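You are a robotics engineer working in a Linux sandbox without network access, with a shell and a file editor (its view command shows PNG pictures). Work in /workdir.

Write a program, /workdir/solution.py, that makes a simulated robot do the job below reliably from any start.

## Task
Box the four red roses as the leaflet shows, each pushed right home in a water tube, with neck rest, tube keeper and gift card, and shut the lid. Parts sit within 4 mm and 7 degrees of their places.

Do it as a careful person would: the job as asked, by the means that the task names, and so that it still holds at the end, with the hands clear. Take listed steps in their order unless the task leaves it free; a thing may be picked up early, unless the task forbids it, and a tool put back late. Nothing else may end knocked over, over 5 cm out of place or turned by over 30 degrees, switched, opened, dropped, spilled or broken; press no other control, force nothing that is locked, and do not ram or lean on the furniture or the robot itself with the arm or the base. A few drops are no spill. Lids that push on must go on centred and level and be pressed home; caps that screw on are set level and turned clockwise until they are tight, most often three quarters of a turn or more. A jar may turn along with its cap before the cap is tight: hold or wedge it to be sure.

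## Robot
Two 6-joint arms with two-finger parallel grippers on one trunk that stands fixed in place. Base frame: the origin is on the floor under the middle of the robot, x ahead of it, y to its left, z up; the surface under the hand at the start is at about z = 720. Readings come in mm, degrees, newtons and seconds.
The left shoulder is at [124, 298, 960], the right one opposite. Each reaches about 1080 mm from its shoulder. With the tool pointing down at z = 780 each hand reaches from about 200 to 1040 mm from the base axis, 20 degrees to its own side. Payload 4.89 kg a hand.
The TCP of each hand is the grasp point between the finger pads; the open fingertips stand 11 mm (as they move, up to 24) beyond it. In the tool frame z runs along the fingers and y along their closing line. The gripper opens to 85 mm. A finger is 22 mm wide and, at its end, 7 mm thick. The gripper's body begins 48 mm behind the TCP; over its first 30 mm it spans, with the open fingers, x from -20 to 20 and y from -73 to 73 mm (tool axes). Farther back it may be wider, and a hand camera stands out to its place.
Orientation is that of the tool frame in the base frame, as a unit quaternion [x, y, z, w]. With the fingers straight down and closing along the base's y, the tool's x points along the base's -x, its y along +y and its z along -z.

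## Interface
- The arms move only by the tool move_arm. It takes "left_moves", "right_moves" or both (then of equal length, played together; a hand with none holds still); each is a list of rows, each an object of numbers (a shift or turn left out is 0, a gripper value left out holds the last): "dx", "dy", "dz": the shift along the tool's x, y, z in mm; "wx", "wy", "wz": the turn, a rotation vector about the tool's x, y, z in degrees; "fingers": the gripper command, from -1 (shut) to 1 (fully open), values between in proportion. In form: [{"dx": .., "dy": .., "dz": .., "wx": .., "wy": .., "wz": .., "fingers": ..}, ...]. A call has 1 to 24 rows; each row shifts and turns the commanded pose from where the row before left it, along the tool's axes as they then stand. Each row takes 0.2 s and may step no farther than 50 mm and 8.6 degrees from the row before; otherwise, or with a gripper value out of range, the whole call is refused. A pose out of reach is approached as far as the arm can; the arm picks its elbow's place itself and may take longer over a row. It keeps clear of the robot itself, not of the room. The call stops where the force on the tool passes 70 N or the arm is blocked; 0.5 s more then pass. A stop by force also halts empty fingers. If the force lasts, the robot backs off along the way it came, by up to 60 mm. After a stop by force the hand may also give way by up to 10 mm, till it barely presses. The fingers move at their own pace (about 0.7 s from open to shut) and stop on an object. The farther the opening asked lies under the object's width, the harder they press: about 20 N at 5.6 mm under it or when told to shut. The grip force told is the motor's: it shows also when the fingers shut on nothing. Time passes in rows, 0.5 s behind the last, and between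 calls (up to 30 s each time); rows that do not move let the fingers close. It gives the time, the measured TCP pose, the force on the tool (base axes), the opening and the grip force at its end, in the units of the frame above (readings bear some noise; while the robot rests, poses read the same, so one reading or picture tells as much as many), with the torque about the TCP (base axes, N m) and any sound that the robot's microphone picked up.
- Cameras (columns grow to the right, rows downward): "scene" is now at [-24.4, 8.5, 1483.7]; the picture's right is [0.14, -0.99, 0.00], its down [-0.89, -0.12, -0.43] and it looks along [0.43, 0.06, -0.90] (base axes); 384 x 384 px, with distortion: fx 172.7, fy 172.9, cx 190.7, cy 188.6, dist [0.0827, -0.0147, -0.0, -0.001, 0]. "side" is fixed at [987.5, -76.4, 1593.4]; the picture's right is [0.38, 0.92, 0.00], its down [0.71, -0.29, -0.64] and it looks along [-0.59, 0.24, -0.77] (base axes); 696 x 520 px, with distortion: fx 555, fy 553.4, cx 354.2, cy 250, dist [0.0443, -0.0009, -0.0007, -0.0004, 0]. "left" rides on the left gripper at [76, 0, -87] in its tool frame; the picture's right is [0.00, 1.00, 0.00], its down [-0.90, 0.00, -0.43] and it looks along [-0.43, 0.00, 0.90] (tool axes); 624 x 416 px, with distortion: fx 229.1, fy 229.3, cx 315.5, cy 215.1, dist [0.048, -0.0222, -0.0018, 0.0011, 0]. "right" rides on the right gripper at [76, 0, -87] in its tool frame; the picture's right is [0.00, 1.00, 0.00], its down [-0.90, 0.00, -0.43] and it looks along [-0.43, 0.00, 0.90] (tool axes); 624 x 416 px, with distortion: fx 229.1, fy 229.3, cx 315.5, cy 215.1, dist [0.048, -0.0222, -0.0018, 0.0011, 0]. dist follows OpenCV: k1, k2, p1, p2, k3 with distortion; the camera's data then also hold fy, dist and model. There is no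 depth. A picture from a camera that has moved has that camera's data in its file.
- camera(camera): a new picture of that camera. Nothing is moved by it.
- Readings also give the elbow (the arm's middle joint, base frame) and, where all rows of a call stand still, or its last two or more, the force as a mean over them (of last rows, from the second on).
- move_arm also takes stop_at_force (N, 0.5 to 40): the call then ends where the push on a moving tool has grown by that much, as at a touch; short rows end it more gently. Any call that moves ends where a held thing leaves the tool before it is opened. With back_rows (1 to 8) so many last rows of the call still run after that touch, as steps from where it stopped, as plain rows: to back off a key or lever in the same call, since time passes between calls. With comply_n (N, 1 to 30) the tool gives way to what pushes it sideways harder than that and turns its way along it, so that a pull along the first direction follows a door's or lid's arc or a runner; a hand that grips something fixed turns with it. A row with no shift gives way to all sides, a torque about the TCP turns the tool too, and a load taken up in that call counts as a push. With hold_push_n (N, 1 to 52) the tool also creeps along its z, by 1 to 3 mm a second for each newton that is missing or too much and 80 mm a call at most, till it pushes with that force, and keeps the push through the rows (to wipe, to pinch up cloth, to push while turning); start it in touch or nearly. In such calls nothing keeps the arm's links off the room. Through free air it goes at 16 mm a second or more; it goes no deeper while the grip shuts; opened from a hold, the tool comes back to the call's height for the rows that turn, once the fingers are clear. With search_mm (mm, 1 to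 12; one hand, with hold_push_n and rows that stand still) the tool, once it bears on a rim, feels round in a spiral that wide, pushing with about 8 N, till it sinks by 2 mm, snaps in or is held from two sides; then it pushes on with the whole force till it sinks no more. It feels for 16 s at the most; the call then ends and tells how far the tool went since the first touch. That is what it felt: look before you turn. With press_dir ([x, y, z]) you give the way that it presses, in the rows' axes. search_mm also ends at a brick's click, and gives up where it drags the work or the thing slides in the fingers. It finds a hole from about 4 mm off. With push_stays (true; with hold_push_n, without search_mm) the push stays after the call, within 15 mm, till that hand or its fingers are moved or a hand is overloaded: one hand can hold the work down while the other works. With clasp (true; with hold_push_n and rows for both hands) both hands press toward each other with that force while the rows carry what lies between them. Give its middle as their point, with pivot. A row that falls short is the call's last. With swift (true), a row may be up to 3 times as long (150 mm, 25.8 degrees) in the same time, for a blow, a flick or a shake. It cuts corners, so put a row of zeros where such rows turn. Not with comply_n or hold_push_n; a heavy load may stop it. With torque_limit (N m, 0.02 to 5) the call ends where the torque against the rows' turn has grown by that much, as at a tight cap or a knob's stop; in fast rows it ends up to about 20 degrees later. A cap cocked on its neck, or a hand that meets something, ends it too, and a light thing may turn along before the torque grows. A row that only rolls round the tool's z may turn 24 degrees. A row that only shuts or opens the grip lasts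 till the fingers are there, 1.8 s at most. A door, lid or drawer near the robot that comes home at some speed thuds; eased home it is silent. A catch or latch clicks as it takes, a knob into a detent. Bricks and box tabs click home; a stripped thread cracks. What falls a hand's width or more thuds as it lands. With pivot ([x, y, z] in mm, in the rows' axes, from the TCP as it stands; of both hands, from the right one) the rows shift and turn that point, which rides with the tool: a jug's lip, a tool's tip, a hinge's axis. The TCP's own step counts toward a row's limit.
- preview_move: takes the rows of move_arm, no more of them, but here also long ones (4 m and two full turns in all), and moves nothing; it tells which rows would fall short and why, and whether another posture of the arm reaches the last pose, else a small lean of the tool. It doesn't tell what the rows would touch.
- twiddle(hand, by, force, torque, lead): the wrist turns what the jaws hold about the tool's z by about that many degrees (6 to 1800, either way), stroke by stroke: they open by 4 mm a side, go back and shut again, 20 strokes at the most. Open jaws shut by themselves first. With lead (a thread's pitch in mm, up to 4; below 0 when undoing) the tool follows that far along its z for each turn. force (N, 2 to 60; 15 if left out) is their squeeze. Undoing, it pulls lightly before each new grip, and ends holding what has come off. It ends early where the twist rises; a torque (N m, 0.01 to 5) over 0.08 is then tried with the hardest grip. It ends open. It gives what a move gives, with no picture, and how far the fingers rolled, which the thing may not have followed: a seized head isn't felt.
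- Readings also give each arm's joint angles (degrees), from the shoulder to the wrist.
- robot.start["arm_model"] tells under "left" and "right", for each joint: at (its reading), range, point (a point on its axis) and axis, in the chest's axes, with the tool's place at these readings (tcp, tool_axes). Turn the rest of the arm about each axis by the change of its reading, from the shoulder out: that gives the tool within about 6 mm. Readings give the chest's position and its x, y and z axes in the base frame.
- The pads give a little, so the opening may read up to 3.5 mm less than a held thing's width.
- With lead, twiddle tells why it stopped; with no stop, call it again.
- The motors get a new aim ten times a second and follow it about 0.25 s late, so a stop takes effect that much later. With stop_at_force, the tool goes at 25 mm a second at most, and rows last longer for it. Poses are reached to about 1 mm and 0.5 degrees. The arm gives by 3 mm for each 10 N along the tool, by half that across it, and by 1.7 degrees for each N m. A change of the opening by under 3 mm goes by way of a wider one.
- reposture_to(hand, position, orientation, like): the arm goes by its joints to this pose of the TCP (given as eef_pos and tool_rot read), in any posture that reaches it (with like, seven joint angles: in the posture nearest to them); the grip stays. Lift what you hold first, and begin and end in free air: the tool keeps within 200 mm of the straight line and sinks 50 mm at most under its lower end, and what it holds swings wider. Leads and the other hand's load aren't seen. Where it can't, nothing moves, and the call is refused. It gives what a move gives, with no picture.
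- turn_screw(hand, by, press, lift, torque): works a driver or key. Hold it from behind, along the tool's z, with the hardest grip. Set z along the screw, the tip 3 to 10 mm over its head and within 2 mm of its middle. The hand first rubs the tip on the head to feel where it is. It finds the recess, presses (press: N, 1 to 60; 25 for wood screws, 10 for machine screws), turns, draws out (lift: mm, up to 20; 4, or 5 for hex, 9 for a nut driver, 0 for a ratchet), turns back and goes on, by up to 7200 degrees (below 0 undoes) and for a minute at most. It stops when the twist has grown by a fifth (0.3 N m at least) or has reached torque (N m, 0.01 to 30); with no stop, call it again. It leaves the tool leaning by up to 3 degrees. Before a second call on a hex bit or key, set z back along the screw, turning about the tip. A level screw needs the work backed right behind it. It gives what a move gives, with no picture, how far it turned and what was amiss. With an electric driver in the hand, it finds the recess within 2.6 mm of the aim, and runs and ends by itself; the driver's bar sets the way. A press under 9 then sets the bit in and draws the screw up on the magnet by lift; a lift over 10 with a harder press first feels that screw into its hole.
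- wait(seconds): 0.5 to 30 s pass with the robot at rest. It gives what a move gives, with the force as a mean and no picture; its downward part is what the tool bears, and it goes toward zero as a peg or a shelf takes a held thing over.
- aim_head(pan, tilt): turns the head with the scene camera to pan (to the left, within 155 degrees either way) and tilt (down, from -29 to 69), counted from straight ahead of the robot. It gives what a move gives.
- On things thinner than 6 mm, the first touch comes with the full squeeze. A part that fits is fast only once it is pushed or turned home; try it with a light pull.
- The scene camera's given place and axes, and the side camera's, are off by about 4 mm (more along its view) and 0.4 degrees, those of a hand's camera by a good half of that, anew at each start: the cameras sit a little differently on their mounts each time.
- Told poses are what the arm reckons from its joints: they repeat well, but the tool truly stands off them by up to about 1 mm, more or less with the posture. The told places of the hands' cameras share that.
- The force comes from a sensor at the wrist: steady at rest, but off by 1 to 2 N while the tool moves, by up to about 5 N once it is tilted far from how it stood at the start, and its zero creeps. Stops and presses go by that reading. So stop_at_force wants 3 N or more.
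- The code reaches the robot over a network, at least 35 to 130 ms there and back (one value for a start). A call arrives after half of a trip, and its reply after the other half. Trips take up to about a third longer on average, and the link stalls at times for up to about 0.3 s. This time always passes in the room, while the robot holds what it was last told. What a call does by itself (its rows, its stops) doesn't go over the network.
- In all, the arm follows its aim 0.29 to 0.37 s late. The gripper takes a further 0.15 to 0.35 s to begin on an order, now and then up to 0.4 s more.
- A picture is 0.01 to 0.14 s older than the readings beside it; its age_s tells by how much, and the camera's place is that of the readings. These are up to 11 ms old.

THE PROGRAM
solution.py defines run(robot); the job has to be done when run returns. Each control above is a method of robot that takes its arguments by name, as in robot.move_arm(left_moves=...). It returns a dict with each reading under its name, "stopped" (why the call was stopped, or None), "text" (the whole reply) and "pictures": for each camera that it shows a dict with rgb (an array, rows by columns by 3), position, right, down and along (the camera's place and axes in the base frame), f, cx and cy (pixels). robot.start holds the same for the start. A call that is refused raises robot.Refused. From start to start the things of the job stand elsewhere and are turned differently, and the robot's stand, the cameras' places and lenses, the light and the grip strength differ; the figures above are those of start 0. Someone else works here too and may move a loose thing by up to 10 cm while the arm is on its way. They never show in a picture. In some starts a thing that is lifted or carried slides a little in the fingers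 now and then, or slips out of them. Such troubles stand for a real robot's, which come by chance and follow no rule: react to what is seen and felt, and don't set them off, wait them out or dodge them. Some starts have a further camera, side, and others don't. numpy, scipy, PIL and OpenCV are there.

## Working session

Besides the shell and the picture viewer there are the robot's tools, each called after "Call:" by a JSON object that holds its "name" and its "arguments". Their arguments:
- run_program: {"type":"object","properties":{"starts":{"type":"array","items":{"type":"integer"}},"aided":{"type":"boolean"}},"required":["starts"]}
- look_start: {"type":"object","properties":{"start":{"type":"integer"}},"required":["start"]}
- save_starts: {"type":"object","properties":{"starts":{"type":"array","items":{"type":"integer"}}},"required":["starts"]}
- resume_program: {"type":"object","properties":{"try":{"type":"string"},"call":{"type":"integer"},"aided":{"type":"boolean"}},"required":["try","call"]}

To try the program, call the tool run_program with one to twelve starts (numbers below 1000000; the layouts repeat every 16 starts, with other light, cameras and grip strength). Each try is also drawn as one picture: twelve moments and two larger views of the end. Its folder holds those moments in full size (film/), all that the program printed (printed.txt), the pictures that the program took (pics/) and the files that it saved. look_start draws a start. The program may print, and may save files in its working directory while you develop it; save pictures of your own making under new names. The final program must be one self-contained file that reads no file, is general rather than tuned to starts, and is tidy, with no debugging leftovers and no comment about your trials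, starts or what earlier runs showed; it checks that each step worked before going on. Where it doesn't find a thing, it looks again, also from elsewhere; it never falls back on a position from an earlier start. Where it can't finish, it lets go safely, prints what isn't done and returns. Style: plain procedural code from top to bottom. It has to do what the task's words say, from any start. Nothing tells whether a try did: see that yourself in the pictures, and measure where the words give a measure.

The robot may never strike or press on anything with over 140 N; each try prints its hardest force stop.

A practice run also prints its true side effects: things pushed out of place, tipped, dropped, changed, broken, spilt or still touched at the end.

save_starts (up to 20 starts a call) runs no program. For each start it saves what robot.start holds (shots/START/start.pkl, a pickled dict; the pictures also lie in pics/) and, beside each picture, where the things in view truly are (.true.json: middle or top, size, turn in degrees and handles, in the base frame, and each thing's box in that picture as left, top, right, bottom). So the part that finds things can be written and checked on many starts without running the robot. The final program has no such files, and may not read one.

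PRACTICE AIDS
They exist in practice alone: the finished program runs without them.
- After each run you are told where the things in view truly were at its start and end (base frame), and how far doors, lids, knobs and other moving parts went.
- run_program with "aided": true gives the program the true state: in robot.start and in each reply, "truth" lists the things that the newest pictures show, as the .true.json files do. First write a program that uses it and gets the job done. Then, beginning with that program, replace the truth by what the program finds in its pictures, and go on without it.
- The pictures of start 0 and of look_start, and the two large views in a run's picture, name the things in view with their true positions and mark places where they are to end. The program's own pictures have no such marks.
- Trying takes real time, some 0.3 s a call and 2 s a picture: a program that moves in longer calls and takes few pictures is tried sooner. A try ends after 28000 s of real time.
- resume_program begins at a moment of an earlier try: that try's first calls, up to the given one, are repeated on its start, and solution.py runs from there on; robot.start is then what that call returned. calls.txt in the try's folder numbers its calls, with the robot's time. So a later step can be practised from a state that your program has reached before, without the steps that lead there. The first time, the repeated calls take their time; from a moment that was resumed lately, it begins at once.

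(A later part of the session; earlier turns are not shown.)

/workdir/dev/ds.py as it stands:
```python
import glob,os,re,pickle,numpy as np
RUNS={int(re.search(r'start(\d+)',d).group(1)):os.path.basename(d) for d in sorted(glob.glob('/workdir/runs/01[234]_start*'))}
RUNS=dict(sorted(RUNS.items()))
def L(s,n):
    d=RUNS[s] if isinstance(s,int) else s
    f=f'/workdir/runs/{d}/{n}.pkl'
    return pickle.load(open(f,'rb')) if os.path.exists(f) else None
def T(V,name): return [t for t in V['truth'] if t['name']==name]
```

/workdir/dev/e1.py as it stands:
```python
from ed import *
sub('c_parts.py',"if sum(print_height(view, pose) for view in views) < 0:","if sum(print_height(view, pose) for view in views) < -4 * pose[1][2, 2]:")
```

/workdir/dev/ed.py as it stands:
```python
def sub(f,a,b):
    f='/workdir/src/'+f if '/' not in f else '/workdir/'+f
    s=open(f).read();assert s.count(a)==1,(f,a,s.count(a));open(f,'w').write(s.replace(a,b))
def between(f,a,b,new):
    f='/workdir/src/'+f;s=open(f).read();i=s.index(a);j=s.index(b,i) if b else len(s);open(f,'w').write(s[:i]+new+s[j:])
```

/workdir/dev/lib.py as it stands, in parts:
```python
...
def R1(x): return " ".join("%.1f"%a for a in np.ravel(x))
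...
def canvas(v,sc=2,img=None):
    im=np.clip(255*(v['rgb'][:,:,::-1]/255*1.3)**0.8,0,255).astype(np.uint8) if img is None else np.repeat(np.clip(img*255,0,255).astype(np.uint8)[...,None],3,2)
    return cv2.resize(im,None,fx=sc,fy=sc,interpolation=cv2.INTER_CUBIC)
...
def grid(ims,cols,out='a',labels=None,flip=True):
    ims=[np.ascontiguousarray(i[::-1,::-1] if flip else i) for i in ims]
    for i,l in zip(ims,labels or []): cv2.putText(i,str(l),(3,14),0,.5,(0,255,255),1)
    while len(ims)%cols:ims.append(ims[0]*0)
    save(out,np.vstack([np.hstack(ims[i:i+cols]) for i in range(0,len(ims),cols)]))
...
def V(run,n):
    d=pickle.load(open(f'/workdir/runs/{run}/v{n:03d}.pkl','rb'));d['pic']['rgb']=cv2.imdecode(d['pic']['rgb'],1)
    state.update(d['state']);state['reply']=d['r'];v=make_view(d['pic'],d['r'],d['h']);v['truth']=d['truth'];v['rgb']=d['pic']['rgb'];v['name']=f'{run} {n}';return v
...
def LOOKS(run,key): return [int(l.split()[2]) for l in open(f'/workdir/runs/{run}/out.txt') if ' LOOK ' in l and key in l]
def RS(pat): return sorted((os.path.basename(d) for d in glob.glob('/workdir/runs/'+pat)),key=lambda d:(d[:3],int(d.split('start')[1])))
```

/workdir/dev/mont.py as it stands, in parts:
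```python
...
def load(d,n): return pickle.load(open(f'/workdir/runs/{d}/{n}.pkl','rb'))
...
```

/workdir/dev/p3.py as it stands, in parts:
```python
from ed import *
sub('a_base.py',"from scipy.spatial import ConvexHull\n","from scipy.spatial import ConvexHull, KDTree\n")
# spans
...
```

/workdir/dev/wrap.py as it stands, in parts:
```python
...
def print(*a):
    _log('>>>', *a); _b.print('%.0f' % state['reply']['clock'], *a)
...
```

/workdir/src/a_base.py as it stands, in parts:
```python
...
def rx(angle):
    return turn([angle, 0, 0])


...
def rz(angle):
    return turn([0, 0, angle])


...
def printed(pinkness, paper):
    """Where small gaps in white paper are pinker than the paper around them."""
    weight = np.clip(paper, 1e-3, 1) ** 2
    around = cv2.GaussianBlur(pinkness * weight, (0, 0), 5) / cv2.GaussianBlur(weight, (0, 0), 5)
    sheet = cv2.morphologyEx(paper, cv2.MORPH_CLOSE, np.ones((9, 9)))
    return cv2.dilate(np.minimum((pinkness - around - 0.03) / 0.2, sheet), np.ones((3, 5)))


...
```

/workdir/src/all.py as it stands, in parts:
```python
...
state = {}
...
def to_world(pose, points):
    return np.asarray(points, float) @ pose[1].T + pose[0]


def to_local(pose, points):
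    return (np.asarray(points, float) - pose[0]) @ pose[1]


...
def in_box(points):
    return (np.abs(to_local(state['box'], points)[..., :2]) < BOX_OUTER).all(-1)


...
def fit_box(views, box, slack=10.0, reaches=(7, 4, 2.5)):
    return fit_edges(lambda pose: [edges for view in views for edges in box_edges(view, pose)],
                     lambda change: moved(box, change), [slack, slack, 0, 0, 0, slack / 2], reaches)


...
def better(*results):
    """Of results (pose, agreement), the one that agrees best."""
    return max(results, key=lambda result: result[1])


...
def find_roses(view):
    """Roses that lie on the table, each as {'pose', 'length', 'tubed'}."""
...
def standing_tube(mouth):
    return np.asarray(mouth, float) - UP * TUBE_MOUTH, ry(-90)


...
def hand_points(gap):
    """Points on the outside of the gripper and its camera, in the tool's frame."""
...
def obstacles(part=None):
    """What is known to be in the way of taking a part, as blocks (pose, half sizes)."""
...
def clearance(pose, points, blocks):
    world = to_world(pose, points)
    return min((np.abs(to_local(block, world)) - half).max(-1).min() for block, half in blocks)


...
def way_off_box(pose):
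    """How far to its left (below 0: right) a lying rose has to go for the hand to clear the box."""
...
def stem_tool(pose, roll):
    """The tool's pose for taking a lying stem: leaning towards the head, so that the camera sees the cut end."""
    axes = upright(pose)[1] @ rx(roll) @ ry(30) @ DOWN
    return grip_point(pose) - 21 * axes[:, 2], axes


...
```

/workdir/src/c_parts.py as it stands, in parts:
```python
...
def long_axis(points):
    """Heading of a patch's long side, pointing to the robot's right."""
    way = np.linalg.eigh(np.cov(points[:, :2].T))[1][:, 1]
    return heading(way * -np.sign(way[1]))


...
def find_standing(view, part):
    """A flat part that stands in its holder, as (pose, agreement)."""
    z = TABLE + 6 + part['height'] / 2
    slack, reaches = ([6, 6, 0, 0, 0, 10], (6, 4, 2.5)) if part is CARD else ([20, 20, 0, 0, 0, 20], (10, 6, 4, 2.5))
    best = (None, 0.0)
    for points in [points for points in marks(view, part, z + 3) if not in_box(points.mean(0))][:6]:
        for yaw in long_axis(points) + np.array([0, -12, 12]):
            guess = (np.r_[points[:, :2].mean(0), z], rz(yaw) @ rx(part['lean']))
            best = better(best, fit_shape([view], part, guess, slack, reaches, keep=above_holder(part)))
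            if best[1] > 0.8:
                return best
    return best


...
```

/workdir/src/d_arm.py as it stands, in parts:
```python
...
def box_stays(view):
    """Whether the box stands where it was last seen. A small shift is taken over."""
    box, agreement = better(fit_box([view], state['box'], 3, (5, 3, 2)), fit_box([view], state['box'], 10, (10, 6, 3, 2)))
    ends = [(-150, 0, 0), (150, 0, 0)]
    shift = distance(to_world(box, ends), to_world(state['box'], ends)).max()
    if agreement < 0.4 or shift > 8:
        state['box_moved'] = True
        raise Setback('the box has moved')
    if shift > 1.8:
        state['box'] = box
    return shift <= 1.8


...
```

View /workdir/pics/a.png

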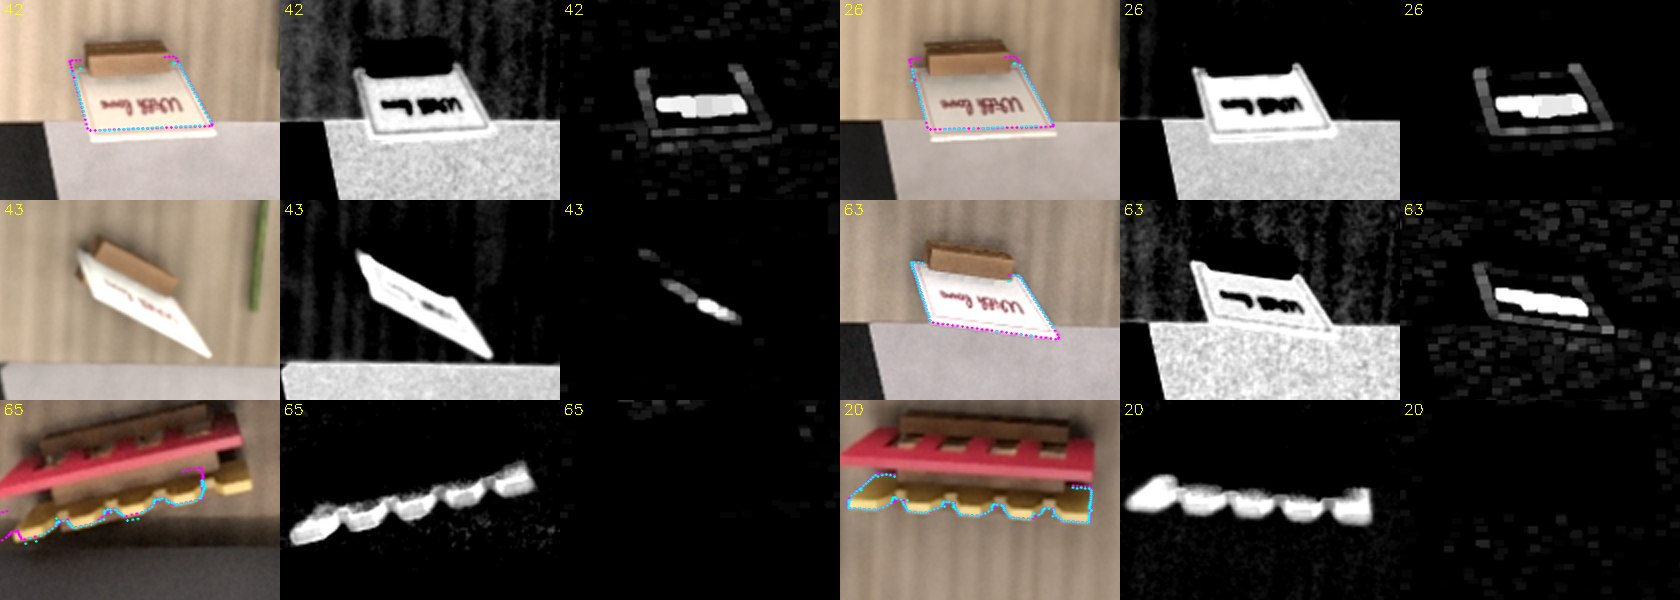

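```bash
cd /workdir/dev; python - <<'E'
from ed import *
sub('a_base.py','(pinkness - around - 0.03) / 0.2','(cv2.GaussianBlur(pinkness, (0, 0), 0.8) - around - 0.02) / 0.13')
sub('c_parts.py',"""        for yaw in long_axis(points) + np.array([0, -12, 12]):
            guess = (np.r_[points[:, :2].mean(0), z], rz(yaw) @ rx(part['lean']))
""","""        for along, yaw in product((0, -0.2, 0.2), long_axis(points) + np.array([0, -12, 12])):
            axes = rz(yaw) @ rx(part['lean'])
            guess = np.r_[points[:, :2].mean(0), z] + along * part['length'] * axes[:, 0], axes
""")
E
sed -i 's/^VAR=.*/VAR=[(1,1,1),(1.45,1.35,1.15),(0.55,0.6,0.7)]/' w2.py; time OMP_NUM_THREADS=1 python w2.py
```

```text
-- (1, 1, 1) 48
   card n=48 med 0.94 low: -0.69(42) -0.62(26) 0.61(63) 0.64(58) 0.67(34) 0.71(7074) 0.79(12079)
  pinch n=47 med 0.96 low: 0.88(65) 0.92(4071) 0.92(9076) 0.93(5072) 0.93(59) 0.93(62) 0.94(57)
 incard n=22 med 1.00 low: 0.98(9076) 0.98(3070) 0.98(6073) 1.00(10077) 1.00(11078) 1.00(12079) 1.00(2069)
   rest n=46 med 0.93 low: 0.83(21) 0.84(28) 0.85(62) 0.86(30) 0.86(3070) 0.86(34) 0.87(42)
 inrest n=22 med 0.95 low: 0.86(56) 0.91(12079) 0.91(65) 0.92(3070) 0.93(10077) 0.93(7074) 0.94(4071)
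   eper n=45 med 0.97 low: 0.91(6073) 0.92(65) 0.93(5072) 0.93(25) 0.93(36) 0.94(31) 0.94(20)
 ineper n=22 med 0.88 low: 0.69(56) 0.70(9076) 0.77(3070) 0.77(59) 0.82(6073) 0.86(10077) 0.86(57)
-- (1.45, 1.35, 1.15) 48
   card n=48 med 0.94 low: -0.61(26) 0.58(63) 0.65(58) 0.69(7074) 0.71(34) 0.79(42) 0.81(65)
  pinch n=47 med 0.97 low: 0.88(65) 0.90(9076) 0.93(28) 0.93(4071) 0.93(5072) 0.93(62) 0.94(57)
 incard n=22 med 1.00 low: 0.98(9076) 0.98(3070) 0.98(6073) 1.00(10077) 1.00(11078) 1.00(12079) 1.00(2069)
   rest n=46 med 0.94 low: 0.83(21) 0.85(30) 0.85(62) 0.85(42) 0.86(3070) 0.86(34) 0.87(28)
 inrest n=22 med 0.95 low: 0.87(56) 0.88(12079) 0.91(7074) 0.92(3070) 0.92(60) 0.92(65) 0.94(10077)
   eper n=45 med 0.97 low: 0.90(6073) 0.92(25) 0.92(63) 0.92(65) 0.93(5072) 0.94(57) 0.94(12079)
 ineper n=22 med 0.88 low: 0.69(56) 0.73(9076) 0.77(59) 0.79(3070) 0.82(6073) 0.83(64) 0.86(10077)
-- (0.55, 0.6, 0.7) 48
   card n=48 med 0.94 low: -0.69(42) -0.61(26) 0.61(63) 0.62(12079) 0.65(58) 0.67(34) 0.71(7074)
  pinch n=47 med 0.96 low: 0.86(65) 0.92(4071) 0.92(59) 0.92(9076) 0.93(5072) 0.93(62) 0.94(57)
 incard n=22 med 1.00 low: 0.92(6073) 0.96(9076) 0.98(3070) 1.00(10077) 1.00(11078) 1.00(12079) 1.00(2069)
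   rest n=46 med 0.94 low: 0.83(28) 0.84(62) 0.85(34) 0.85(21) 0.86(30) 0.86(3070) 0.87(66)
 inrest n=22 med 0.95 low: 0.90(56) 0.91(65) 0.92(3070) 0.93(10077) 0.93(2069) 0.94(7074) 0.95(12079)
   eper n=45 med 0.97 low: 0.90(6073) 0.92(65) 0.93(20) 0.93(25) 0.94(5072) 0.94(31) 0.94(36)
 ineper n=22 med 0.87 low: 0.68(9076) 0.70(56) 0.75(59) 0.82(3070) 0.83(6073) 0.85(64) 0.86(10077)
real	2m38.348s
user	4m37.194s
sys	0m4.447s
```

```bash
cd /workdir; awk '/===== rose 4/{f=1} f' runs/036_start8075/out.txt | grep -v "  fit .*\(find_tube\|find_rose\|box_stays\|note_homes\)\|LOOK.*gather_rose call" | cut -c1-190 | head -70
```

```text
 512.0 ===== rose 4
 519.8 LOOK 52 find_rose call 320
 526.0 LOOK 53 find_tube call 324
 534.0 LOOK 54 take_rose/measure_rose call 328
 536.4 LOOK 55 take_rose/measure_rose call 331
 536.4   fit take_rose/measure_rose/fit_rose q=0.99 d 0.0 -0.2 0.0 a 0.2 @ 315.5 -214.1 722.7
 536.4   fit take_rose/measure_rose/fit_rose q=0.94 d 0.0 0.1 0.2 a 1.4 @ 315.5 -214.1 722.9
 536.4   fit take_rose/measure_rose/fit_rose q=0.98 d 0.0 -0.1 -0.0 a 0.2 @ 315.5 -214.2 723.0
 536.4    lying_cut_end -0.5
 542.0   touch take_rose left -2.7 0.3 -4.7 
 551.5 LOOK 56 take_rose/measure_rose call 341
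 553.9 LOOK 57 take_rose/measure_rose call 344
 553.9   fit take_rose/measure_rose/fit_rose q=0.88 d 0.0 1.2 0.0 a 0.4 @ 315.0 -226.0 723.0
 553.9   fit take_rose/measure_rose/fit_rose q=0.82 d 0.0 0.1 -1.6 a 1.6 @ 315.2 -225.8 721.4
 553.9   fit take_rose/measure_rose/fit_rose q=0.87 d 0.0 -0.2 -0.0 a 0.1 @ 315.2 -226.0 723.0
 553.9    lying_cut_end 0.0
 562.1   touch take_rose left -1.9 -0.7 -3.2 
 567.1 LOOK 58 take_rose call 354
 567.1    held_cut_end 0.2
 570.7    heard: thud take_rose/move/move/play
 572.2   MOVE FAILED take_rose 465.6 -2.7 969.7 at 459.5 -29.1 965.6 None []
 572.2 >>> rose 4: it slipped out of the fingers.
 581.5 LOOK 59 inspect call 363
 581.5   fit tube_offset q=0.13 d -5.8 0.1 0.0 a 0.0 @ 459.4 187.2 750.5
 581.5    tube_offset inf inf
 606.7   ROSE 334.0 False tip 168.0 -216.1 3.2 head 237.3 83.4 22.8 yaw -13 | long  err -1.4 0.4 -0.8
 606.7   ROSE 334.0 True tip -166.2 16.4 35.1 head 141.7 13.7 26.2 yaw -90 | long  err 0.7 0.6 -0.3
 606.7   ROSE 264.0 True tip -163.9 -18.3 32.5 head 74.1 -16.6 27.0 yaw -89 | short err 0.1 1.1 0.6
 606.7   ROSE 264.0 True tip -163.0 50.6 31.8 head 75.0 50.1 30.3 yaw -90 | short err -0.3 1.4 -1.0
 642.3 LOOK 66 find_rose call 387
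 648.6 LOOK 67 find_tube call 391
 656.5 LOOK 68 take_rose/measure_rose call 395
 658.9 LOOK 69 take_rose/measure_rose call 398
 658.9   fit take_rose/measure_rose/fit_rose q=1.00 d 0.0 0.9 -0.0 a 0.0 @ 295.7 -151.7 722.8
 658.9   fit take_rose/measure_rose/fit_rose q=0.99 d 0.1 0.9 -1.3 a 3.0 @ 296.0 -150.9 721.6
 658.9   fit take_rose/measure_rose/fit_rose q=0.98 d 0.0 -0.9 -0.0 a 1.5 @ 295.8 -151.8 723.0
 658.9    lying_cut_end -0.2
 667.5   touch take_rose left -4.6 5.0 -7.8 
 667.5 >>> rose 4: the fingers met something.
 678.4 LOOK 70 inspect call 411
 678.4   fit tube_offset q=0.17 d -5.7 1.0 0.0 a 0.6 @ 460.3 187.1 750.5
 678.4    tube_offset inf inf
 703.5   ROSE 334.0 False tip 167.8 -216.1 2.9 head 236.8 83.6 20.8 yaw -13 | long  err -1.3 -0.0 0.5
 703.5   ROSE 334.0 True tip -166.6 16.4 34.9 head 141.3 13.9 26.9 yaw -90 | long  err 1.0 0.4 -0.5
 703.5   ROSE 264.0 True tip -163.5 50.2 31.4 head 74.4 50.0 32.4 yaw -90 | short err 0.2 1.6 -2.0
 703.5   ROSE 264.0 True tip -164.3 -18.3 31.8 head 73.7 -16.5 29.6 yaw -89 | short err 0.5 1.0 -0.6
 739.2 LOOK 77 find_rose call 435
 745.4 LOOK 78 find_tube call 439
 753.2 LOOK 79 take_rose/measure_rose call 443
 755.6 LOOK 80 take_rose/measure_rose call 446
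 755.6   fit take_rose/measure_rose/fit_rose q=1.00 d 0.0 0.6 0.0 a 0.0 @ 296.1 -151.4 722.8
 755.6   fit take_rose/measure_rose/fit_rose q=1.00 d 0.1 0.7 -1.2 a 2.1 @ 296.4 -150.7 721.7
 755.6   fit take_rose/measure_rose/fit_rose q=1.00 d 0.0 -0.8 -0.0 a 1.0 @ 296.2 -151.5 723.0
 755.6    lying_cut_end -0.2
 760.5   touch take_rose left -3.8 5.7 -8.1 
 760.5 >>> rose 4: the fingers met something.
 770.0 LOOK 81 find_box call 456
 770.0   fit find_box/fit_box q=0.90 d 2.1 0.7 0.0 a 0.2 @ 508.7 17.9 720.0
 777.7 LOOK 82 find_box call 460
 782.7 LOOK 83 find_box call 463
 787.7 LOOK 84 find_box call 466
 787.7   fit find_box/fit_box q=0.87 d -0.1 1.5 0.0 a 0.0 @ 510.1 18.0 720.0
 797.4 LOOK 85 inspect call 471
 797.4   fit tube_offset q=0.15 d -4.6 1.5 0.0 a 0.9 @ 459.9 186.9 750.5
 797.4    tube_offset inf inf
 805.8 LOOK 86 find_rose call 476
 812.0 LOOK 87 find_tube call 480
 819.7 LOOK 88 take_rose/measure_rose call 484
 822.1 LOOK 89 take_rose/measure_rose call 487
 822.1   fit take_rose/measure_rose/fit_rose q=0.99 d 0.0 1.3 0.0 a 0.0 @ 295.6 -151.4 722.8
```

```bash
cd /workdir/dev; python - <<'E'
from lib import *
run='036_start8075'
ims=[canvas(V(run,n),1) for n in (61,66,68,69)]
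v=V(run,69)
print([ (t['name'],t['centre'],t['yaw']) for t in v['truth'] if 'holder' in t['name'] or 'rose' in t['name']])
print(state['homes'])
grid(ims,2,labels=(61,66,68,69))
E
awk '/===== rose 3/{f=1} /===== rose 4/{f=0} f' ../runs/036_start3070/out.txt | grep -v "  fit .*\(find_tube\|find_rose\|box_stays\|note_homes\)\|LOOK.*gather_rose call\|ROSE" | cut -c1-190 | sed -n 8,60p
```

```text
 319.3   fit take_rose/measure_rose/fit_rose q=0.96 d 0.0 -0.2 -0.0 a 0.1 @ 264.9 -307.0 723.0
 319.3    lying_cut_end -0.5
 329.3   touch take_rose left -0.7 -0.5 -1.5 
 335.2 LOOK 33 take_rose call 230
 335.2    held_cut_end 0.8
 345.0 LOOK 34 push_into_tube call 235
 345.0    held_cut_end 0.0
 345.0   fit push_into_tube q=0.87 d 2.9 -0.4 0.6 a 0.0 @ 487.8 218.1 741.4
 345.0   fit push_into_tube q=0.76 d 0.0 0.6 -1.1 a 0.0 @ 488.9 218.8 740.5
 353.2    heard: snap push_into_tube/move/move/play
 353.2   touch push_into_tube left 0.6 0.3 -7.0 
 365.3 LOOK 35 lay_rose/hover_over_box call 246
 368.7 LOOK 36 lay_rose/hover_over_box call 250
 368.7   fit lay_rose q=0.93 d 1.1 -0.1 2.1 a 0.9 @ 462.5 148.4 802.7
 372.7   touch lay_rose left 0.0 0.3 -30.2 
 378.8 LOOK 37 lay_rose/hover_over_box call 260
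 378.8   fit lay_rose q=0.92 d 2.4 0.0 17.6 a 11.7 @ 463.5 146.7 818.5
 386.4   touch lay_rose left -0.3 -0.6 -31.7 
 392.6 LOOK 38 lay_rose/hover_over_box call 273
 399.0 LOOK 39 lay_rose/hover_over_box call 280
 399.0   fit lay_rose q=1.00 d 0.7 -0.1 14.7 a 10.3 @ 462.7 154.1 815.4
 402.9   touch lay_rose left -0.2 0.2 -33.6 
 406.9 LOOK 40 lay_rose/hover_over_box call 288
 411.2 LOOK 41 lay_rose/hover_over_box call 293
 411.2   fit lay_rose q=0.93 d 0.7 -0.2 11.5 a 7.6 @ 462.8 158.0 812.4
 415.2   touch lay_rose left 0.1 -0.3 -33.3 
 415.2 >>> rose 3: it does not settle in its lane.
 443.8 LOOK 42 inspect call 313
 443.8   fit tube_offset q=0.01 d -0.0 3.6 0.0 a 0.1 @ 466.6 158.8 750.5
 443.8    tube_offset inf inf
 502.1 LOOK 49 find_rose call 337
 507.8 LOOK 50 take_rose/measure_rose call 341
 510.0 LOOK 51 take_rose/measure_rose call 344
 510.0   fit take_rose/measure_rose/fit_rose q=0.83 d 2.1 0.1 -0.0 a 0.2 @ 266.1 -308.1 722.8
 510.0   fit take_rose/measure_rose/fit_rose q=0.90 d 1.4 -0.1 7.2 a 1.9 @ 266.8 -308.2 730.1
 531.4 LOOK 52 lay_rose/hover_over_box call 356
 537.9 LOOK 53 lay_rose/hover_over_box call 363
 537.9   fit lay_rose q=0.95 d -0.6 0.1 0.1 a 0.5 @ 463.3 153.5 801.2
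 544.2   touch lay_rose left -0.2 0.6 -29.9 
 547.3 LOOK 54 lay_rose/hover_over_box call 372
 547.3   fit lay_rose q=0.99 d 2.6 0.2 17.6 a 11.3 @ 463.3 150.4 818.4
 554.8   touch lay_rose left -0.6 -0.0 -30.2 
 558.0 LOOK 55 lay_rose/hover_over_box call 382
 561.3 LOOK 56 lay_rose/hover_over_box call 386
 561.3   fit lay_rose q=1.00 d 1.2 0.2 16.4 a 11.3 @ 463.6 154.8 816.4
 567.5   touch lay_rose left -0.0 0.2 -30.8 
 569.4 LOOK 57 lay_rose/hover_over_box call 394
 571.7 LOOK 58 lay_rose/hover_over_box call 397
 571.7   fit lay_rose q=0.90 d 1.5 0.4 15.5 a 10.3 @ 463.7 157.8 815.6
 579.0   touch lay_rose left 0.0 0.3 -29.8 
 579.0 >>> rose 3: it does not settle in its lane.
 604.8 LOOK 59 inspect call 417
 604.8   fit tube_offset q=0.00 d 0.0 0.0 0.0 a 0.0 @ 463.5 159.3 750.5Traceback (most recent call last):
  File "<stdin>", line 5, in <module>
KeyError: 'yaw'
```

View /workdir/pics/a.png

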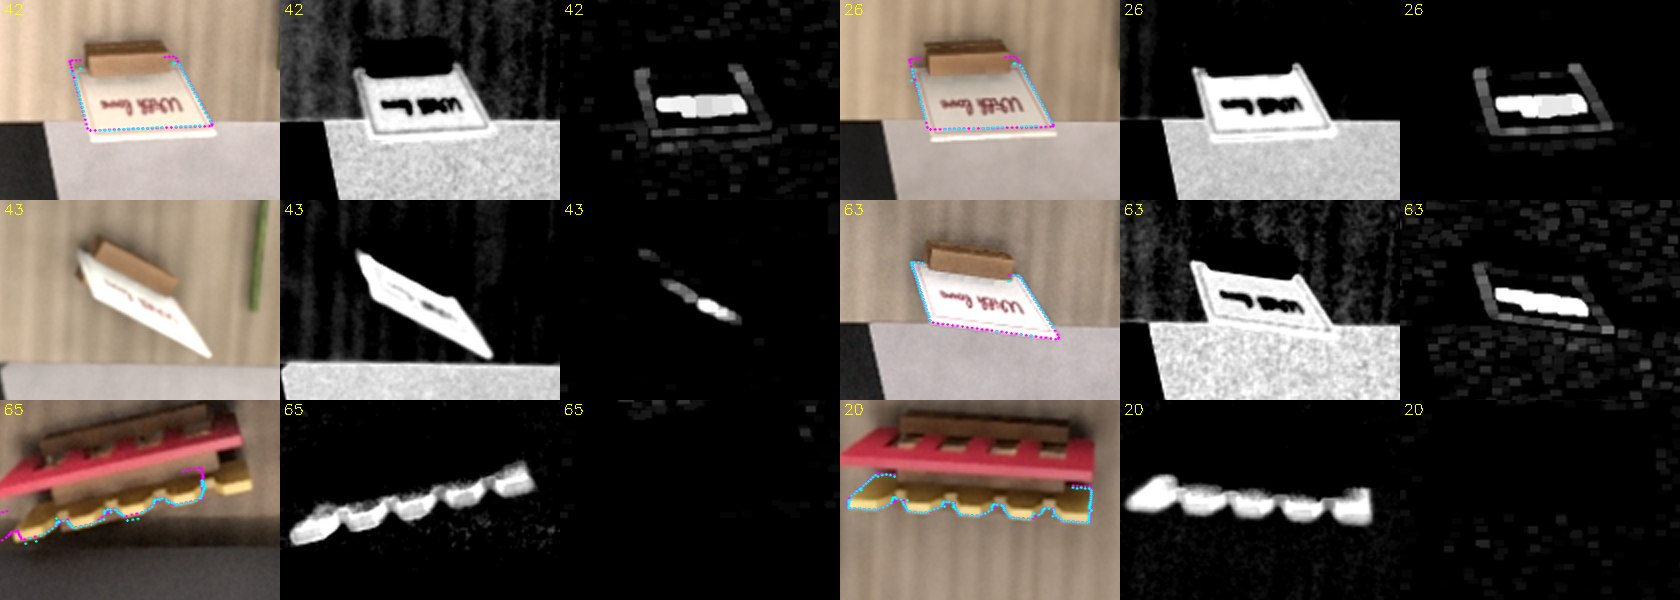

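```bash
cd /workdir/dev; python - <<'E'
from lib import *
run='036_start8075'
ims=[canvas(V(run,n),1) for n in (66,69)]
v=V(run,69)
print([ (t['name'],t['centre'],t.get('yaw')) for t in v['truth'] if 'holder' in t['name'] or 'red rose' in t['name']])
print({k:R1(p[0]) for k,p in state['homes'].items() if k!='roses'})
run='036_start3070'
ims+=[canvas(V(run,n),1) for n in (36,37,42,53)]
for n in (36,37,42,53):
    v=V(run,n);print(n,[(t['name'][:7],R1(to_local(state['box'],t['centre'])),t.get('tilt')) for t in v['truth'] if 'tube' in t['name'] and 'rack' not in t['name'] or 'red rose' in t['name']])
grid(ims,2,labels=(66,69,36,37,42,53))
E
```

```text
[('long red rose', [458.0, -188.0, 733.0], -13.0), ('short red rose', [495.0, 49.0, 750.0], 6.0), ('long red rose', [527.0, 16.0, 750.0], 129.0), ('short red rose', [563.0, 49.0, 750.0], 0.0), ('card holder', [342.0, -117.0, 728.0], -116.0)]
{'gift card': '340.6 -117.1 753.0', 'neck rest': '336.8 131.0 745.0', 'tube keeper': '371.1 128.5 753.0'}
36 [('tube ke', '-25.9 -175.5 33.0', 0), ('water t', '-130.7 49.9 30.0', 90), ('water t', '-131.9 15.8 34.0', 91), ('water t', '-138.0 -18.3 80.0', 90), ('water t', '-233.8 51.2 46.0', 0), ('long re', '249.7 -38.3 13.0', 86), ('short r', '-32.0 -16.6 79.0', 90), ('long re', '9.1 17.5 31.0', 91), ('short r', '-24.7 51.6 30.0', 90)]
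37 [('tube ke', '-25.9 -175.5 33.0', 0), ('water t', '-130.7 49.9 30.0', 90), ('water t', '-131.9 15.8 34.0', 91), ('water t', '-138.0 -17.3 90.0', 100), ('water t', '-233.8 51.2 46.0', 0), ('long re', '249.7 -38.3 13.0', 86), ('short r', '-34.0 -15.6 71.0', 100), ('long re', '9.1 17.5 31.0', 91), ('short r', '-24.7 51.6 30.0', 90)]
42 [('tube ke', '-15.9 -174.8 33.0', 0), ('water t', '-120.4 50.3 30.0', 90), ('water t', '-122.5 16.3 34.0', 91), ('water t', '308.2 -175.5 10.0', 87), ('water t', '-224.5 51.3 46.0', 0), ('long re', '259.2 -36.8 13.0', 86), ('short r', '308.2 -69.4 16.0', 87), ('long re', '18.5 18.3 31.0', 91), ('short r', '-15.4 51.3 30.0', 90)]
53 [('tube ke', '-22.2 -174.7 33.0', 0), ('water t', '-126.7 50.4 30.0', 90), ('water t', '-128.7 16.3 34.0', 91), ('water t', '-138.7 -18.0 79.0', 90), ('water t', '-230.7 51.4 46.0', 0), ('long re', '253.0 -36.8 13.0', 86), ('short r', '-33.7 -16.9 80.0', 90), ('long re', '12.3 18.4 31.0', 91), ('short r', '-21.7 51.4 30.0', 90)]
```

View /workdir/pics/a.png

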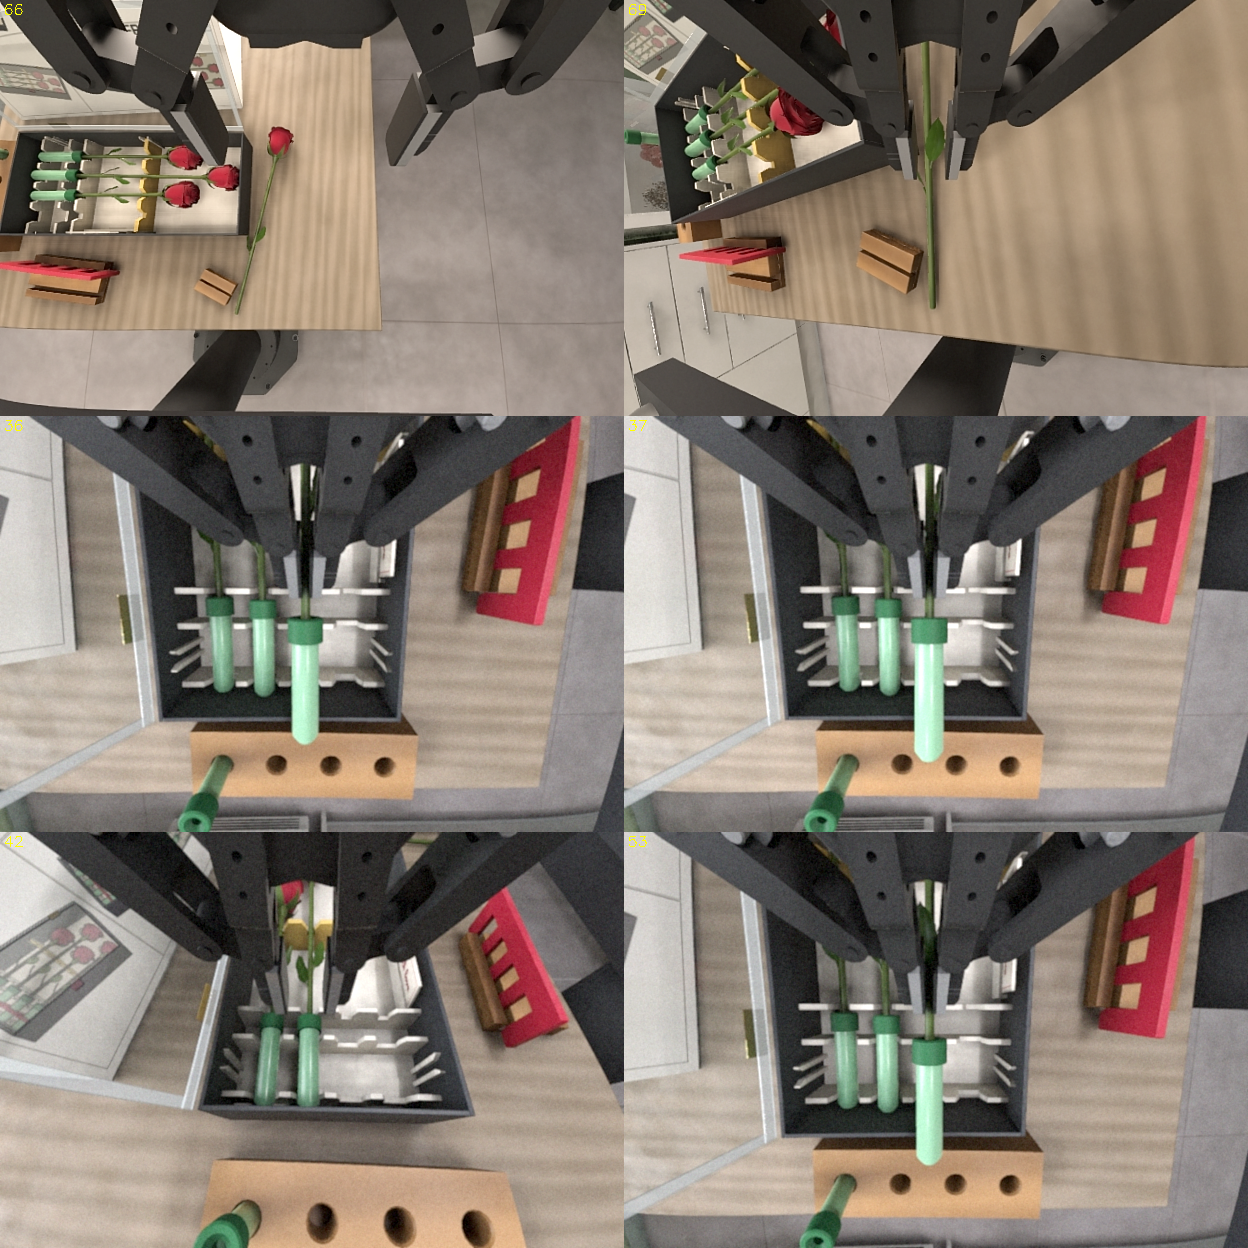

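```bash
cd /workdir/dev; grep "box_stays\|find_box\|=====\|>>>" ../runs/036_start3070/out.txt | cut -c1-150 | sed -n 8,75p; cat > w4.py <<'E'
from lib import *
import sys
# error of the believed box at each look
for run in RS(sys.argv[1]):
    out=[]
    for n in LOOKS(run,''):
        d=pickle.load(open(f'/workdir/runs/{run}/v{n:03d}.pkl','rb'))
        b=[t for t in d['truth'] or [] if t['name']=='long rose box']
        if b and d['state'].get('calibrated'): out.append(to_local(d['state']['box'],b[0]['centre'])[:2])
    out=np.array(out);print(run,'max |du| %.1f |dv| %.1f'%tuple(np.abs(out).max(0)))
E
python w4.py '03[56]_*'
```

```text
  27.3 ===== gift card
  58.7   fit pocket_card/hover_over_box/box_stays/fit_box q=1.00 d 0.0 0.0 0.0 a 0.1 @ 477.2 -23.1 720.0
  58.7   fit pocket_card/hover_over_box/box_stays/fit_box q=1.00 d 0.1 0.0 0.0 a 0.1 @ 477.3 -23.2 720.0
  77.4   fit seat/near_place/inspect/box_stays/fit_box q=0.90 d -0.8 -0.1 0.0 a 0.1 @ 477.2 -22.3 720.0
  77.4   fit seat/near_place/inspect/box_stays/fit_box q=0.90 d -0.8 -0.1 0.0 a 0.1 @ 477.2 -22.2 720.0
  77.4 ===== neck rest
 109.3   fit slot_plate/hover_over_box/box_stays/fit_box q=0.76 d -0.7 0.3 0.0 a 0.0 @ 477.5 -22.4 720.0
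 109.3   fit slot_plate/hover_over_box/box_stays/fit_box q=0.76 d -0.7 0.3 0.0 a 0.0 @ 477.5 -22.4 720.0
 131.3   fit seat/near_place/inspect/box_stays/fit_box q=0.79 d -0.5 -0.1 0.0 a 0.0 @ 477.2 -22.6 720.0
 131.3   fit seat/near_place/inspect/box_stays/fit_box q=0.79 d -0.5 -0.1 0.0 a 0.0 @ 477.2 -22.6 720.0
 131.3 ===== rose 1
 200.4   fit lay_rose/hover_over_box/box_stays/fit_box q=0.74 d 0.3 0.4 0.0 a 0.2 @ 477.6 -23.4 720.0
 200.4   fit lay_rose/hover_over_box/box_stays/fit_box q=0.72 d -6.5 0.2 0.0 a 0.0 @ 477.5 -16.5 720.0
 211.2 ===== rose 2
 282.7   fit lay_rose/hover_over_box/box_stays/fit_box q=0.96 d 0.5 0.1 0.0 a 0.0 @ 477.3 -23.5 720.0
 282.7   fit lay_rose/hover_over_box/box_stays/fit_box q=0.95 d -7.8 -0.3 0.0 a 0.2 @ 477.1 -15.2 720.0
 296.3 ===== rose 3
 365.3   fit lay_rose/hover_over_box/box_stays/fit_box q=0.95 d 0.5 0.5 0.0 a 0.1 @ 477.7 -23.6 720.0
 365.3   fit lay_rose/hover_over_box/box_stays/fit_box q=0.97 d -7.6 -0.6 0.0 a 0.6 @ 476.8 -15.4 720.0
 368.7   fit lay_rose/hover_over_box/box_stays/fit_box q=0.88 d -1.2 -0.2 0.0 a 0.1 @ 476.6 -14.1 720.0
 368.7   fit lay_rose/hover_over_box/box_stays/fit_box q=0.88 d -1.3 -0.2 0.0 a 0.1 @ 476.6 -14.1 720.0
 378.8   fit lay_rose/hover_over_box/box_stays/fit_box q=0.93 d -1.6 -0.3 0.0 a 0.1 @ 476.5 -13.8 720.0
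 378.8   fit lay_rose/hover_over_box/box_stays/fit_box q=0.93 d -1.6 -0.3 0.0 a 0.1 @ 476.5 -13.8 720.0
 392.6   fit lay_rose/hover_over_box/box_stays/fit_box q=0.41 d 1.8 0.9 0.0 a 0.6 @ 477.6 -17.2 720.0
 392.6   fit lay_rose/hover_over_box/box_stays/fit_box q=0.82 d -5.6 -0.6 0.0 a 0.1 @ 476.3 -9.7 720.0
 399.0   fit lay_rose/hover_over_box/box_stays/fit_box q=0.81 d -0.9 0.1 0.0 a 0.0 @ 476.4 -8.9 720.0
 399.0   fit lay_rose/hover_over_box/box_stays/fit_box q=0.81 d -0.9 0.1 0.0 a 0.0 @ 476.4 -8.9 720.0
 406.9   fit lay_rose/hover_over_box/box_stays/fit_box q=0.45 d -0.5 1.4 0.0 a 0.8 @ 477.6 -9.3 720.0
 406.9   fit lay_rose/hover_over_box/box_stays/fit_box q=0.79 d -3.8 -0.1 0.0 a 0.0 @ 476.2 -5.9 720.0
 411.2   fit lay_rose/hover_over_box/box_stays/fit_box q=0.80 d -0.6 -0.2 0.0 a 0.0 @ 476.1 -5.3 720.0
 411.2   fit lay_rose/hover_over_box/box_stays/fit_box q=0.80 d -0.6 -0.2 0.0 a 0.0 @ 476.1 -5.3 720.0
 415.2 >>> rose 3: it does not settle in its lane.
 443.8   fit inspect/box_stays/fit_box q=0.68 d -0.0 1.1 0.0 a 0.7 @ 477.3 -6.0 720.0
 443.8   fit inspect/box_stays/fit_box q=0.68 d -0.0 1.2 0.0 a 0.8 @ 477.4 -6.0 720.0
 531.4   fit lay_rose/hover_over_box/box_stays/fit_box q=0.56 d -3.3 0.4 0.0 a 0.1 @ 477.8 -2.6 720.0
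 531.4   fit lay_rose/hover_over_box/box_stays/fit_box q=0.84 d 6.2 -1.3 0.0 a 0.7 @ 476.0 -12.2 720.0
 537.9   fit lay_rose/hover_over_box/box_stays/fit_box q=0.86 d 1.0 0.6 0.0 a 0.1 @ 476.6 -13.2 720.0
 537.9   fit lay_rose/hover_over_box/box_stays/fit_box q=0.86 d 1.0 0.6 0.0 a 0.1 @ 476.6 -13.2 720.0
 547.3   fit lay_rose/hover_over_box/box_stays/fit_box q=0.89 d 0.9 0.4 0.0 a 0.1 @ 476.4 -13.0 720.0
 547.3   fit lay_rose/hover_over_box/box_stays/fit_box q=0.89 d 0.9 0.4 0.0 a 0.2 @ 476.4 -13.1 720.0
 558.0   fit lay_rose/hover_over_box/box_stays/fit_box q=0.65 d -2.5 1.9 0.0 a 0.8 @ 478.0 -9.7 720.0
 558.0   fit lay_rose/hover_over_box/box_stays/fit_box q=0.84 d -3.1 0.3 0.0 a 0.0 @ 476.4 -9.1 720.0
 561.3   fit lay_rose/hover_over_box/box_stays/fit_box q=0.80 d -0.2 0.2 0.0 a 0.1 @ 476.6 -8.9 720.0
 561.3   fit lay_rose/hover_over_box/box_stays/fit_box q=0.80 d -0.2 0.2 0.0 a 0.1 @ 476.6 -8.9 720.0
 569.4   fit lay_rose/hover_over_box/box_stays/fit_box q=0.52 d 1.1 1.2 0.0 a 0.6 @ 477.6 -10.2 720.0
 569.4   fit lay_rose/hover_over_box/box_stays/fit_box q=0.83 d -3.7 0.2 0.0 a 0.0 @ 476.7 -5.4 720.0
 571.7   fit lay_rose/hover_over_box/box_stays/fit_box q=0.74 d -0.8 -0.4 0.0 a 0.0 @ 476.3 -4.7 720.0
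 571.7   fit lay_rose/hover_over_box/box_stays/fit_box q=0.74 d -0.8 -0.4 0.0 a 0.0 @ 476.3 -4.6 720.0
 579.0 >>> rose 3: it does not settle in its lane.
 604.8   fit inspect/box_stays/fit_box q=0.67 d -0.0 0.6 0.0 a 0.5 @ 477.3 -5.5 720.0
 604.8   fit inspect/box_stays/fit_box q=0.70 d -0.0 0.6 0.0 a 0.5 @ 477.3 -5.5 720.0
 695.2   fit lay_rose/hover_over_box/box_stays/fit_box q=0.54 d -1.8 0.5 0.0 a 0.3 @ 477.8 -3.7 720.0
 695.2   fit lay_rose/hover_over_box/box_stays/fit_box q=0.82 d 6.6 -0.8 0.0 a 0.4 @ 476.4 -12.0 720.0
 701.7   fit lay_rose/hover_over_box/box_stays/fit_box q=0.88 d 0.8 0.2 0.0 a 0.0 @ 476.6 -12.7 720.0
 701.7   fit lay_rose/hover_over_box/box_stays/fit_box q=0.88 d 0.8 0.2 0.0 a 0.0 @ 476.6 -12.7 720.0
 711.1   fit lay_rose/hover_over_box/box_stays/fit_box q=0.87 d 1.1 0.4 0.0 a 0.1 @ 476.7 -13.1 720.0
 711.1   fit lay_rose/hover_over_box/box_stays/fit_box q=0.87 d 1.1 0.4 0.0 a 0.1 @ 476.7 -13.1 720.0
 721.6   fit lay_rose/hover_over_box/box_stays/fit_box q=0.70 d -2.9 1.3 0.0 a 0.6 @ 477.7 -9.2 720.0
 721.6   fit lay_rose/hover_over_box/box_stays/fit_box q=0.80 d -3.3 0.3 0.0 a 0.0 @ 476.7 -8.7 720.0
 728.0   fit lay_rose/hover_over_box/box_stays/fit_box q=0.83 d -0.6 0.2 0.0 a 0.1 @ 476.9 -8.1 720.0
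 728.0   fit lay_rose/hover_over_box/box_stays/fit_box q=0.83 d -0.6 0.2 0.0 a 0.1 @ 476.9 -8.1 720.0
 737.2   fit lay_rose/hover_over_box/box_stays/fit_box q=0.40 d -1.8 0.6 0.0 a 0.5 @ 477.3 -6.9 720.0
 737.2   fit lay_rose/hover_over_box/box_stays/fit_box q=0.74 d -3.9 -0.6 0.0 a 0.2 @ 476.3 -4.8 720.0
 741.7   fit lay_rose/hover_over_box/box_stays/fit_box q=0.73 d -0.7 0.1 0.0 a 0.1 @ 476.3 -4.1 720.0
 741.7   fit lay_rose/hover_over_box/box_stays/fit_box q=0.73 d -0.7 0.1 0.0 a 0.1 @ 476.3 -4.1 720.0
 746.0 >>> rose 3: it does not settle in its lane.
 772.4 LOOK 76 find_box call 528
 772.4   fit find_box/fit_box q=0.93 d -4.5 3.9 0.0 a 1.0 @ 475.9 -23.5 720.0
035_start56 max |du| 0.8 |dv| 1.7
035_start57 max |du| 1.8 |dv| 1.7
035_start58 max |du| 1.3 |dv| 1.5
035_start59 max |du| 0.1 |dv| 0.6
035_start60 max |du| 1.1 |dv| 0.7
035_start61 max |du| 1.0 |dv| 2.2
035_start62 max |du| 0.8 |dv| 1.2
035_start63 max |du| 0.1 |dv| 1.1
035_start64 max |du| 1.0 |dv| 1.3
035_start65 max |du| 0.6 |dv| 1.1
035_start66 max |du| 0.5 |dv| 1.4
035_start67 max |du| 0.5 |dv| 0.7
036_start1068 max |du| 0.8 |dv| 1.1
036_start2069 max |du| 0.3 |dv| 0.7
036_start3070 max |du| 18.1 |dv| 2.3
036_start4071 max |du| 1.0 |dv| 2.4
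036_start5072 max |du| 0.5 |dv| 0.7
036_start6073 max |du| 0.3 |dv| 0.6
036_start7074 max |du| 0.7 |dv| 1.1
036_start8075 max |du| 1.4 |dv| 1.7
036_start9076 max |du| 0.0 |dv| 0.7
036_start10077 max |du| 0.7 |dv| 3.8
036_start11078 max |du| 1.0 |dv| 1.1
036_start12079 max |du| 0.5 |dv| 0.9
```

```bash
cd /workdir/dev; python - <<'E'
from ed import *
sub('d_arm.py',"""    box, agreement = better(fit_box([view], state['box'], 3, (5, 3, 2)), fit_box([view], state['box'], 10, (10, 6, 3, 2)))
""","""    near, far = fit_box([view], state['box'], 3, (5, 3, 2)), fit_box([view], state['box'], 10, (10, 6, 3, 2))
    # The wide search can catch the edge of something beside the box, so it has to fit clearly better.
    box, agreement = far if far[1] > near[1] + 0.12 else near
""")
E
cat > w5.py <<'E'
from lib import *
def rep(run,n):
    v=V(run,n)
    if not state['tubes']: state['tubes']=[standing_tube(to_world(state['box'],(-245,0,85)))]
    roses=find_roses(v);B=obstacles()
    for r in roses:
        if in_box(r['pose'][0]): continue
        aside=way_off_box(r['pose']);roll=0.0 if abs(aside)<8 else -0.9*(aside-5*np.sign(aside))
        if roll==0 and run[:3]!='036': continue
        tool=stem_tool(r['pose'],roll)
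        c=[clearance(tool,hand_points(16),[b]) for b in B]
        print(run,n,'tip',R1(to_local(state['box'],r['pose'][0])),'roll %.0f'%roll,'table %.1f'%c[0],'min other %.1f #%d'%(min(c[1:]),np.argmin(c[1:])+1))
rep('036_start8075',66)
for run in RS('035_*')+RS('024_*'):
    rep(run,LOOKS(run,'find_rose')[0])
E
python w5.py
```

```text
036_start8075 66 tip 168.4 -217.2 2.8 roll 29 table 0.0 min other -0.2 #5
035_start59 13 tip 233.5 -194.2 2.7 roll 6 table 0.1 min other 3.8 #5
035_start60 16 tip 244.9 -172.3 2.6 roll 5 table 0.1 min other 2.9 #5
035_start64 17 tip 229.9 -197.8 2.7 roll 13 table 0.1 min other 4.6 #5
035_start66 13 tip 219.7 -219.9 2.8 roll 14 table 0.2 min other 5.0 #5
035_start67 13 tip 232.4 -182.8 2.7 roll 4 table 0.0 min other 1.3 #5
024_start19 13 tip 233.7 -182.8 2.7 roll 3 table 0.0 min other 0.5 #5
024_start20 13 tip 243.6 -239.6 2.8 roll 4 table 0.0 min other 6.1 #6
024_start21 13 tip 225.9 -186.0 2.7 roll 11 table 0.2 min other 4.1 #5
024_start23 13 tip 221.8 -246.5 2.8 roll 15 table 0.1 min other 12.3 #5
024_start24 13 tip 239.7 -217.6 2.7 roll 4 table 0.1 min other 2.2 #5
024_start27 13 tip 232.3 -195.2 2.7 roll 5 table 0.0 min other 3.0 #5
024_start28 16 tip 246.2 -167.6 2.9 roll 6 table 0.1 min other 4.0 #5
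```

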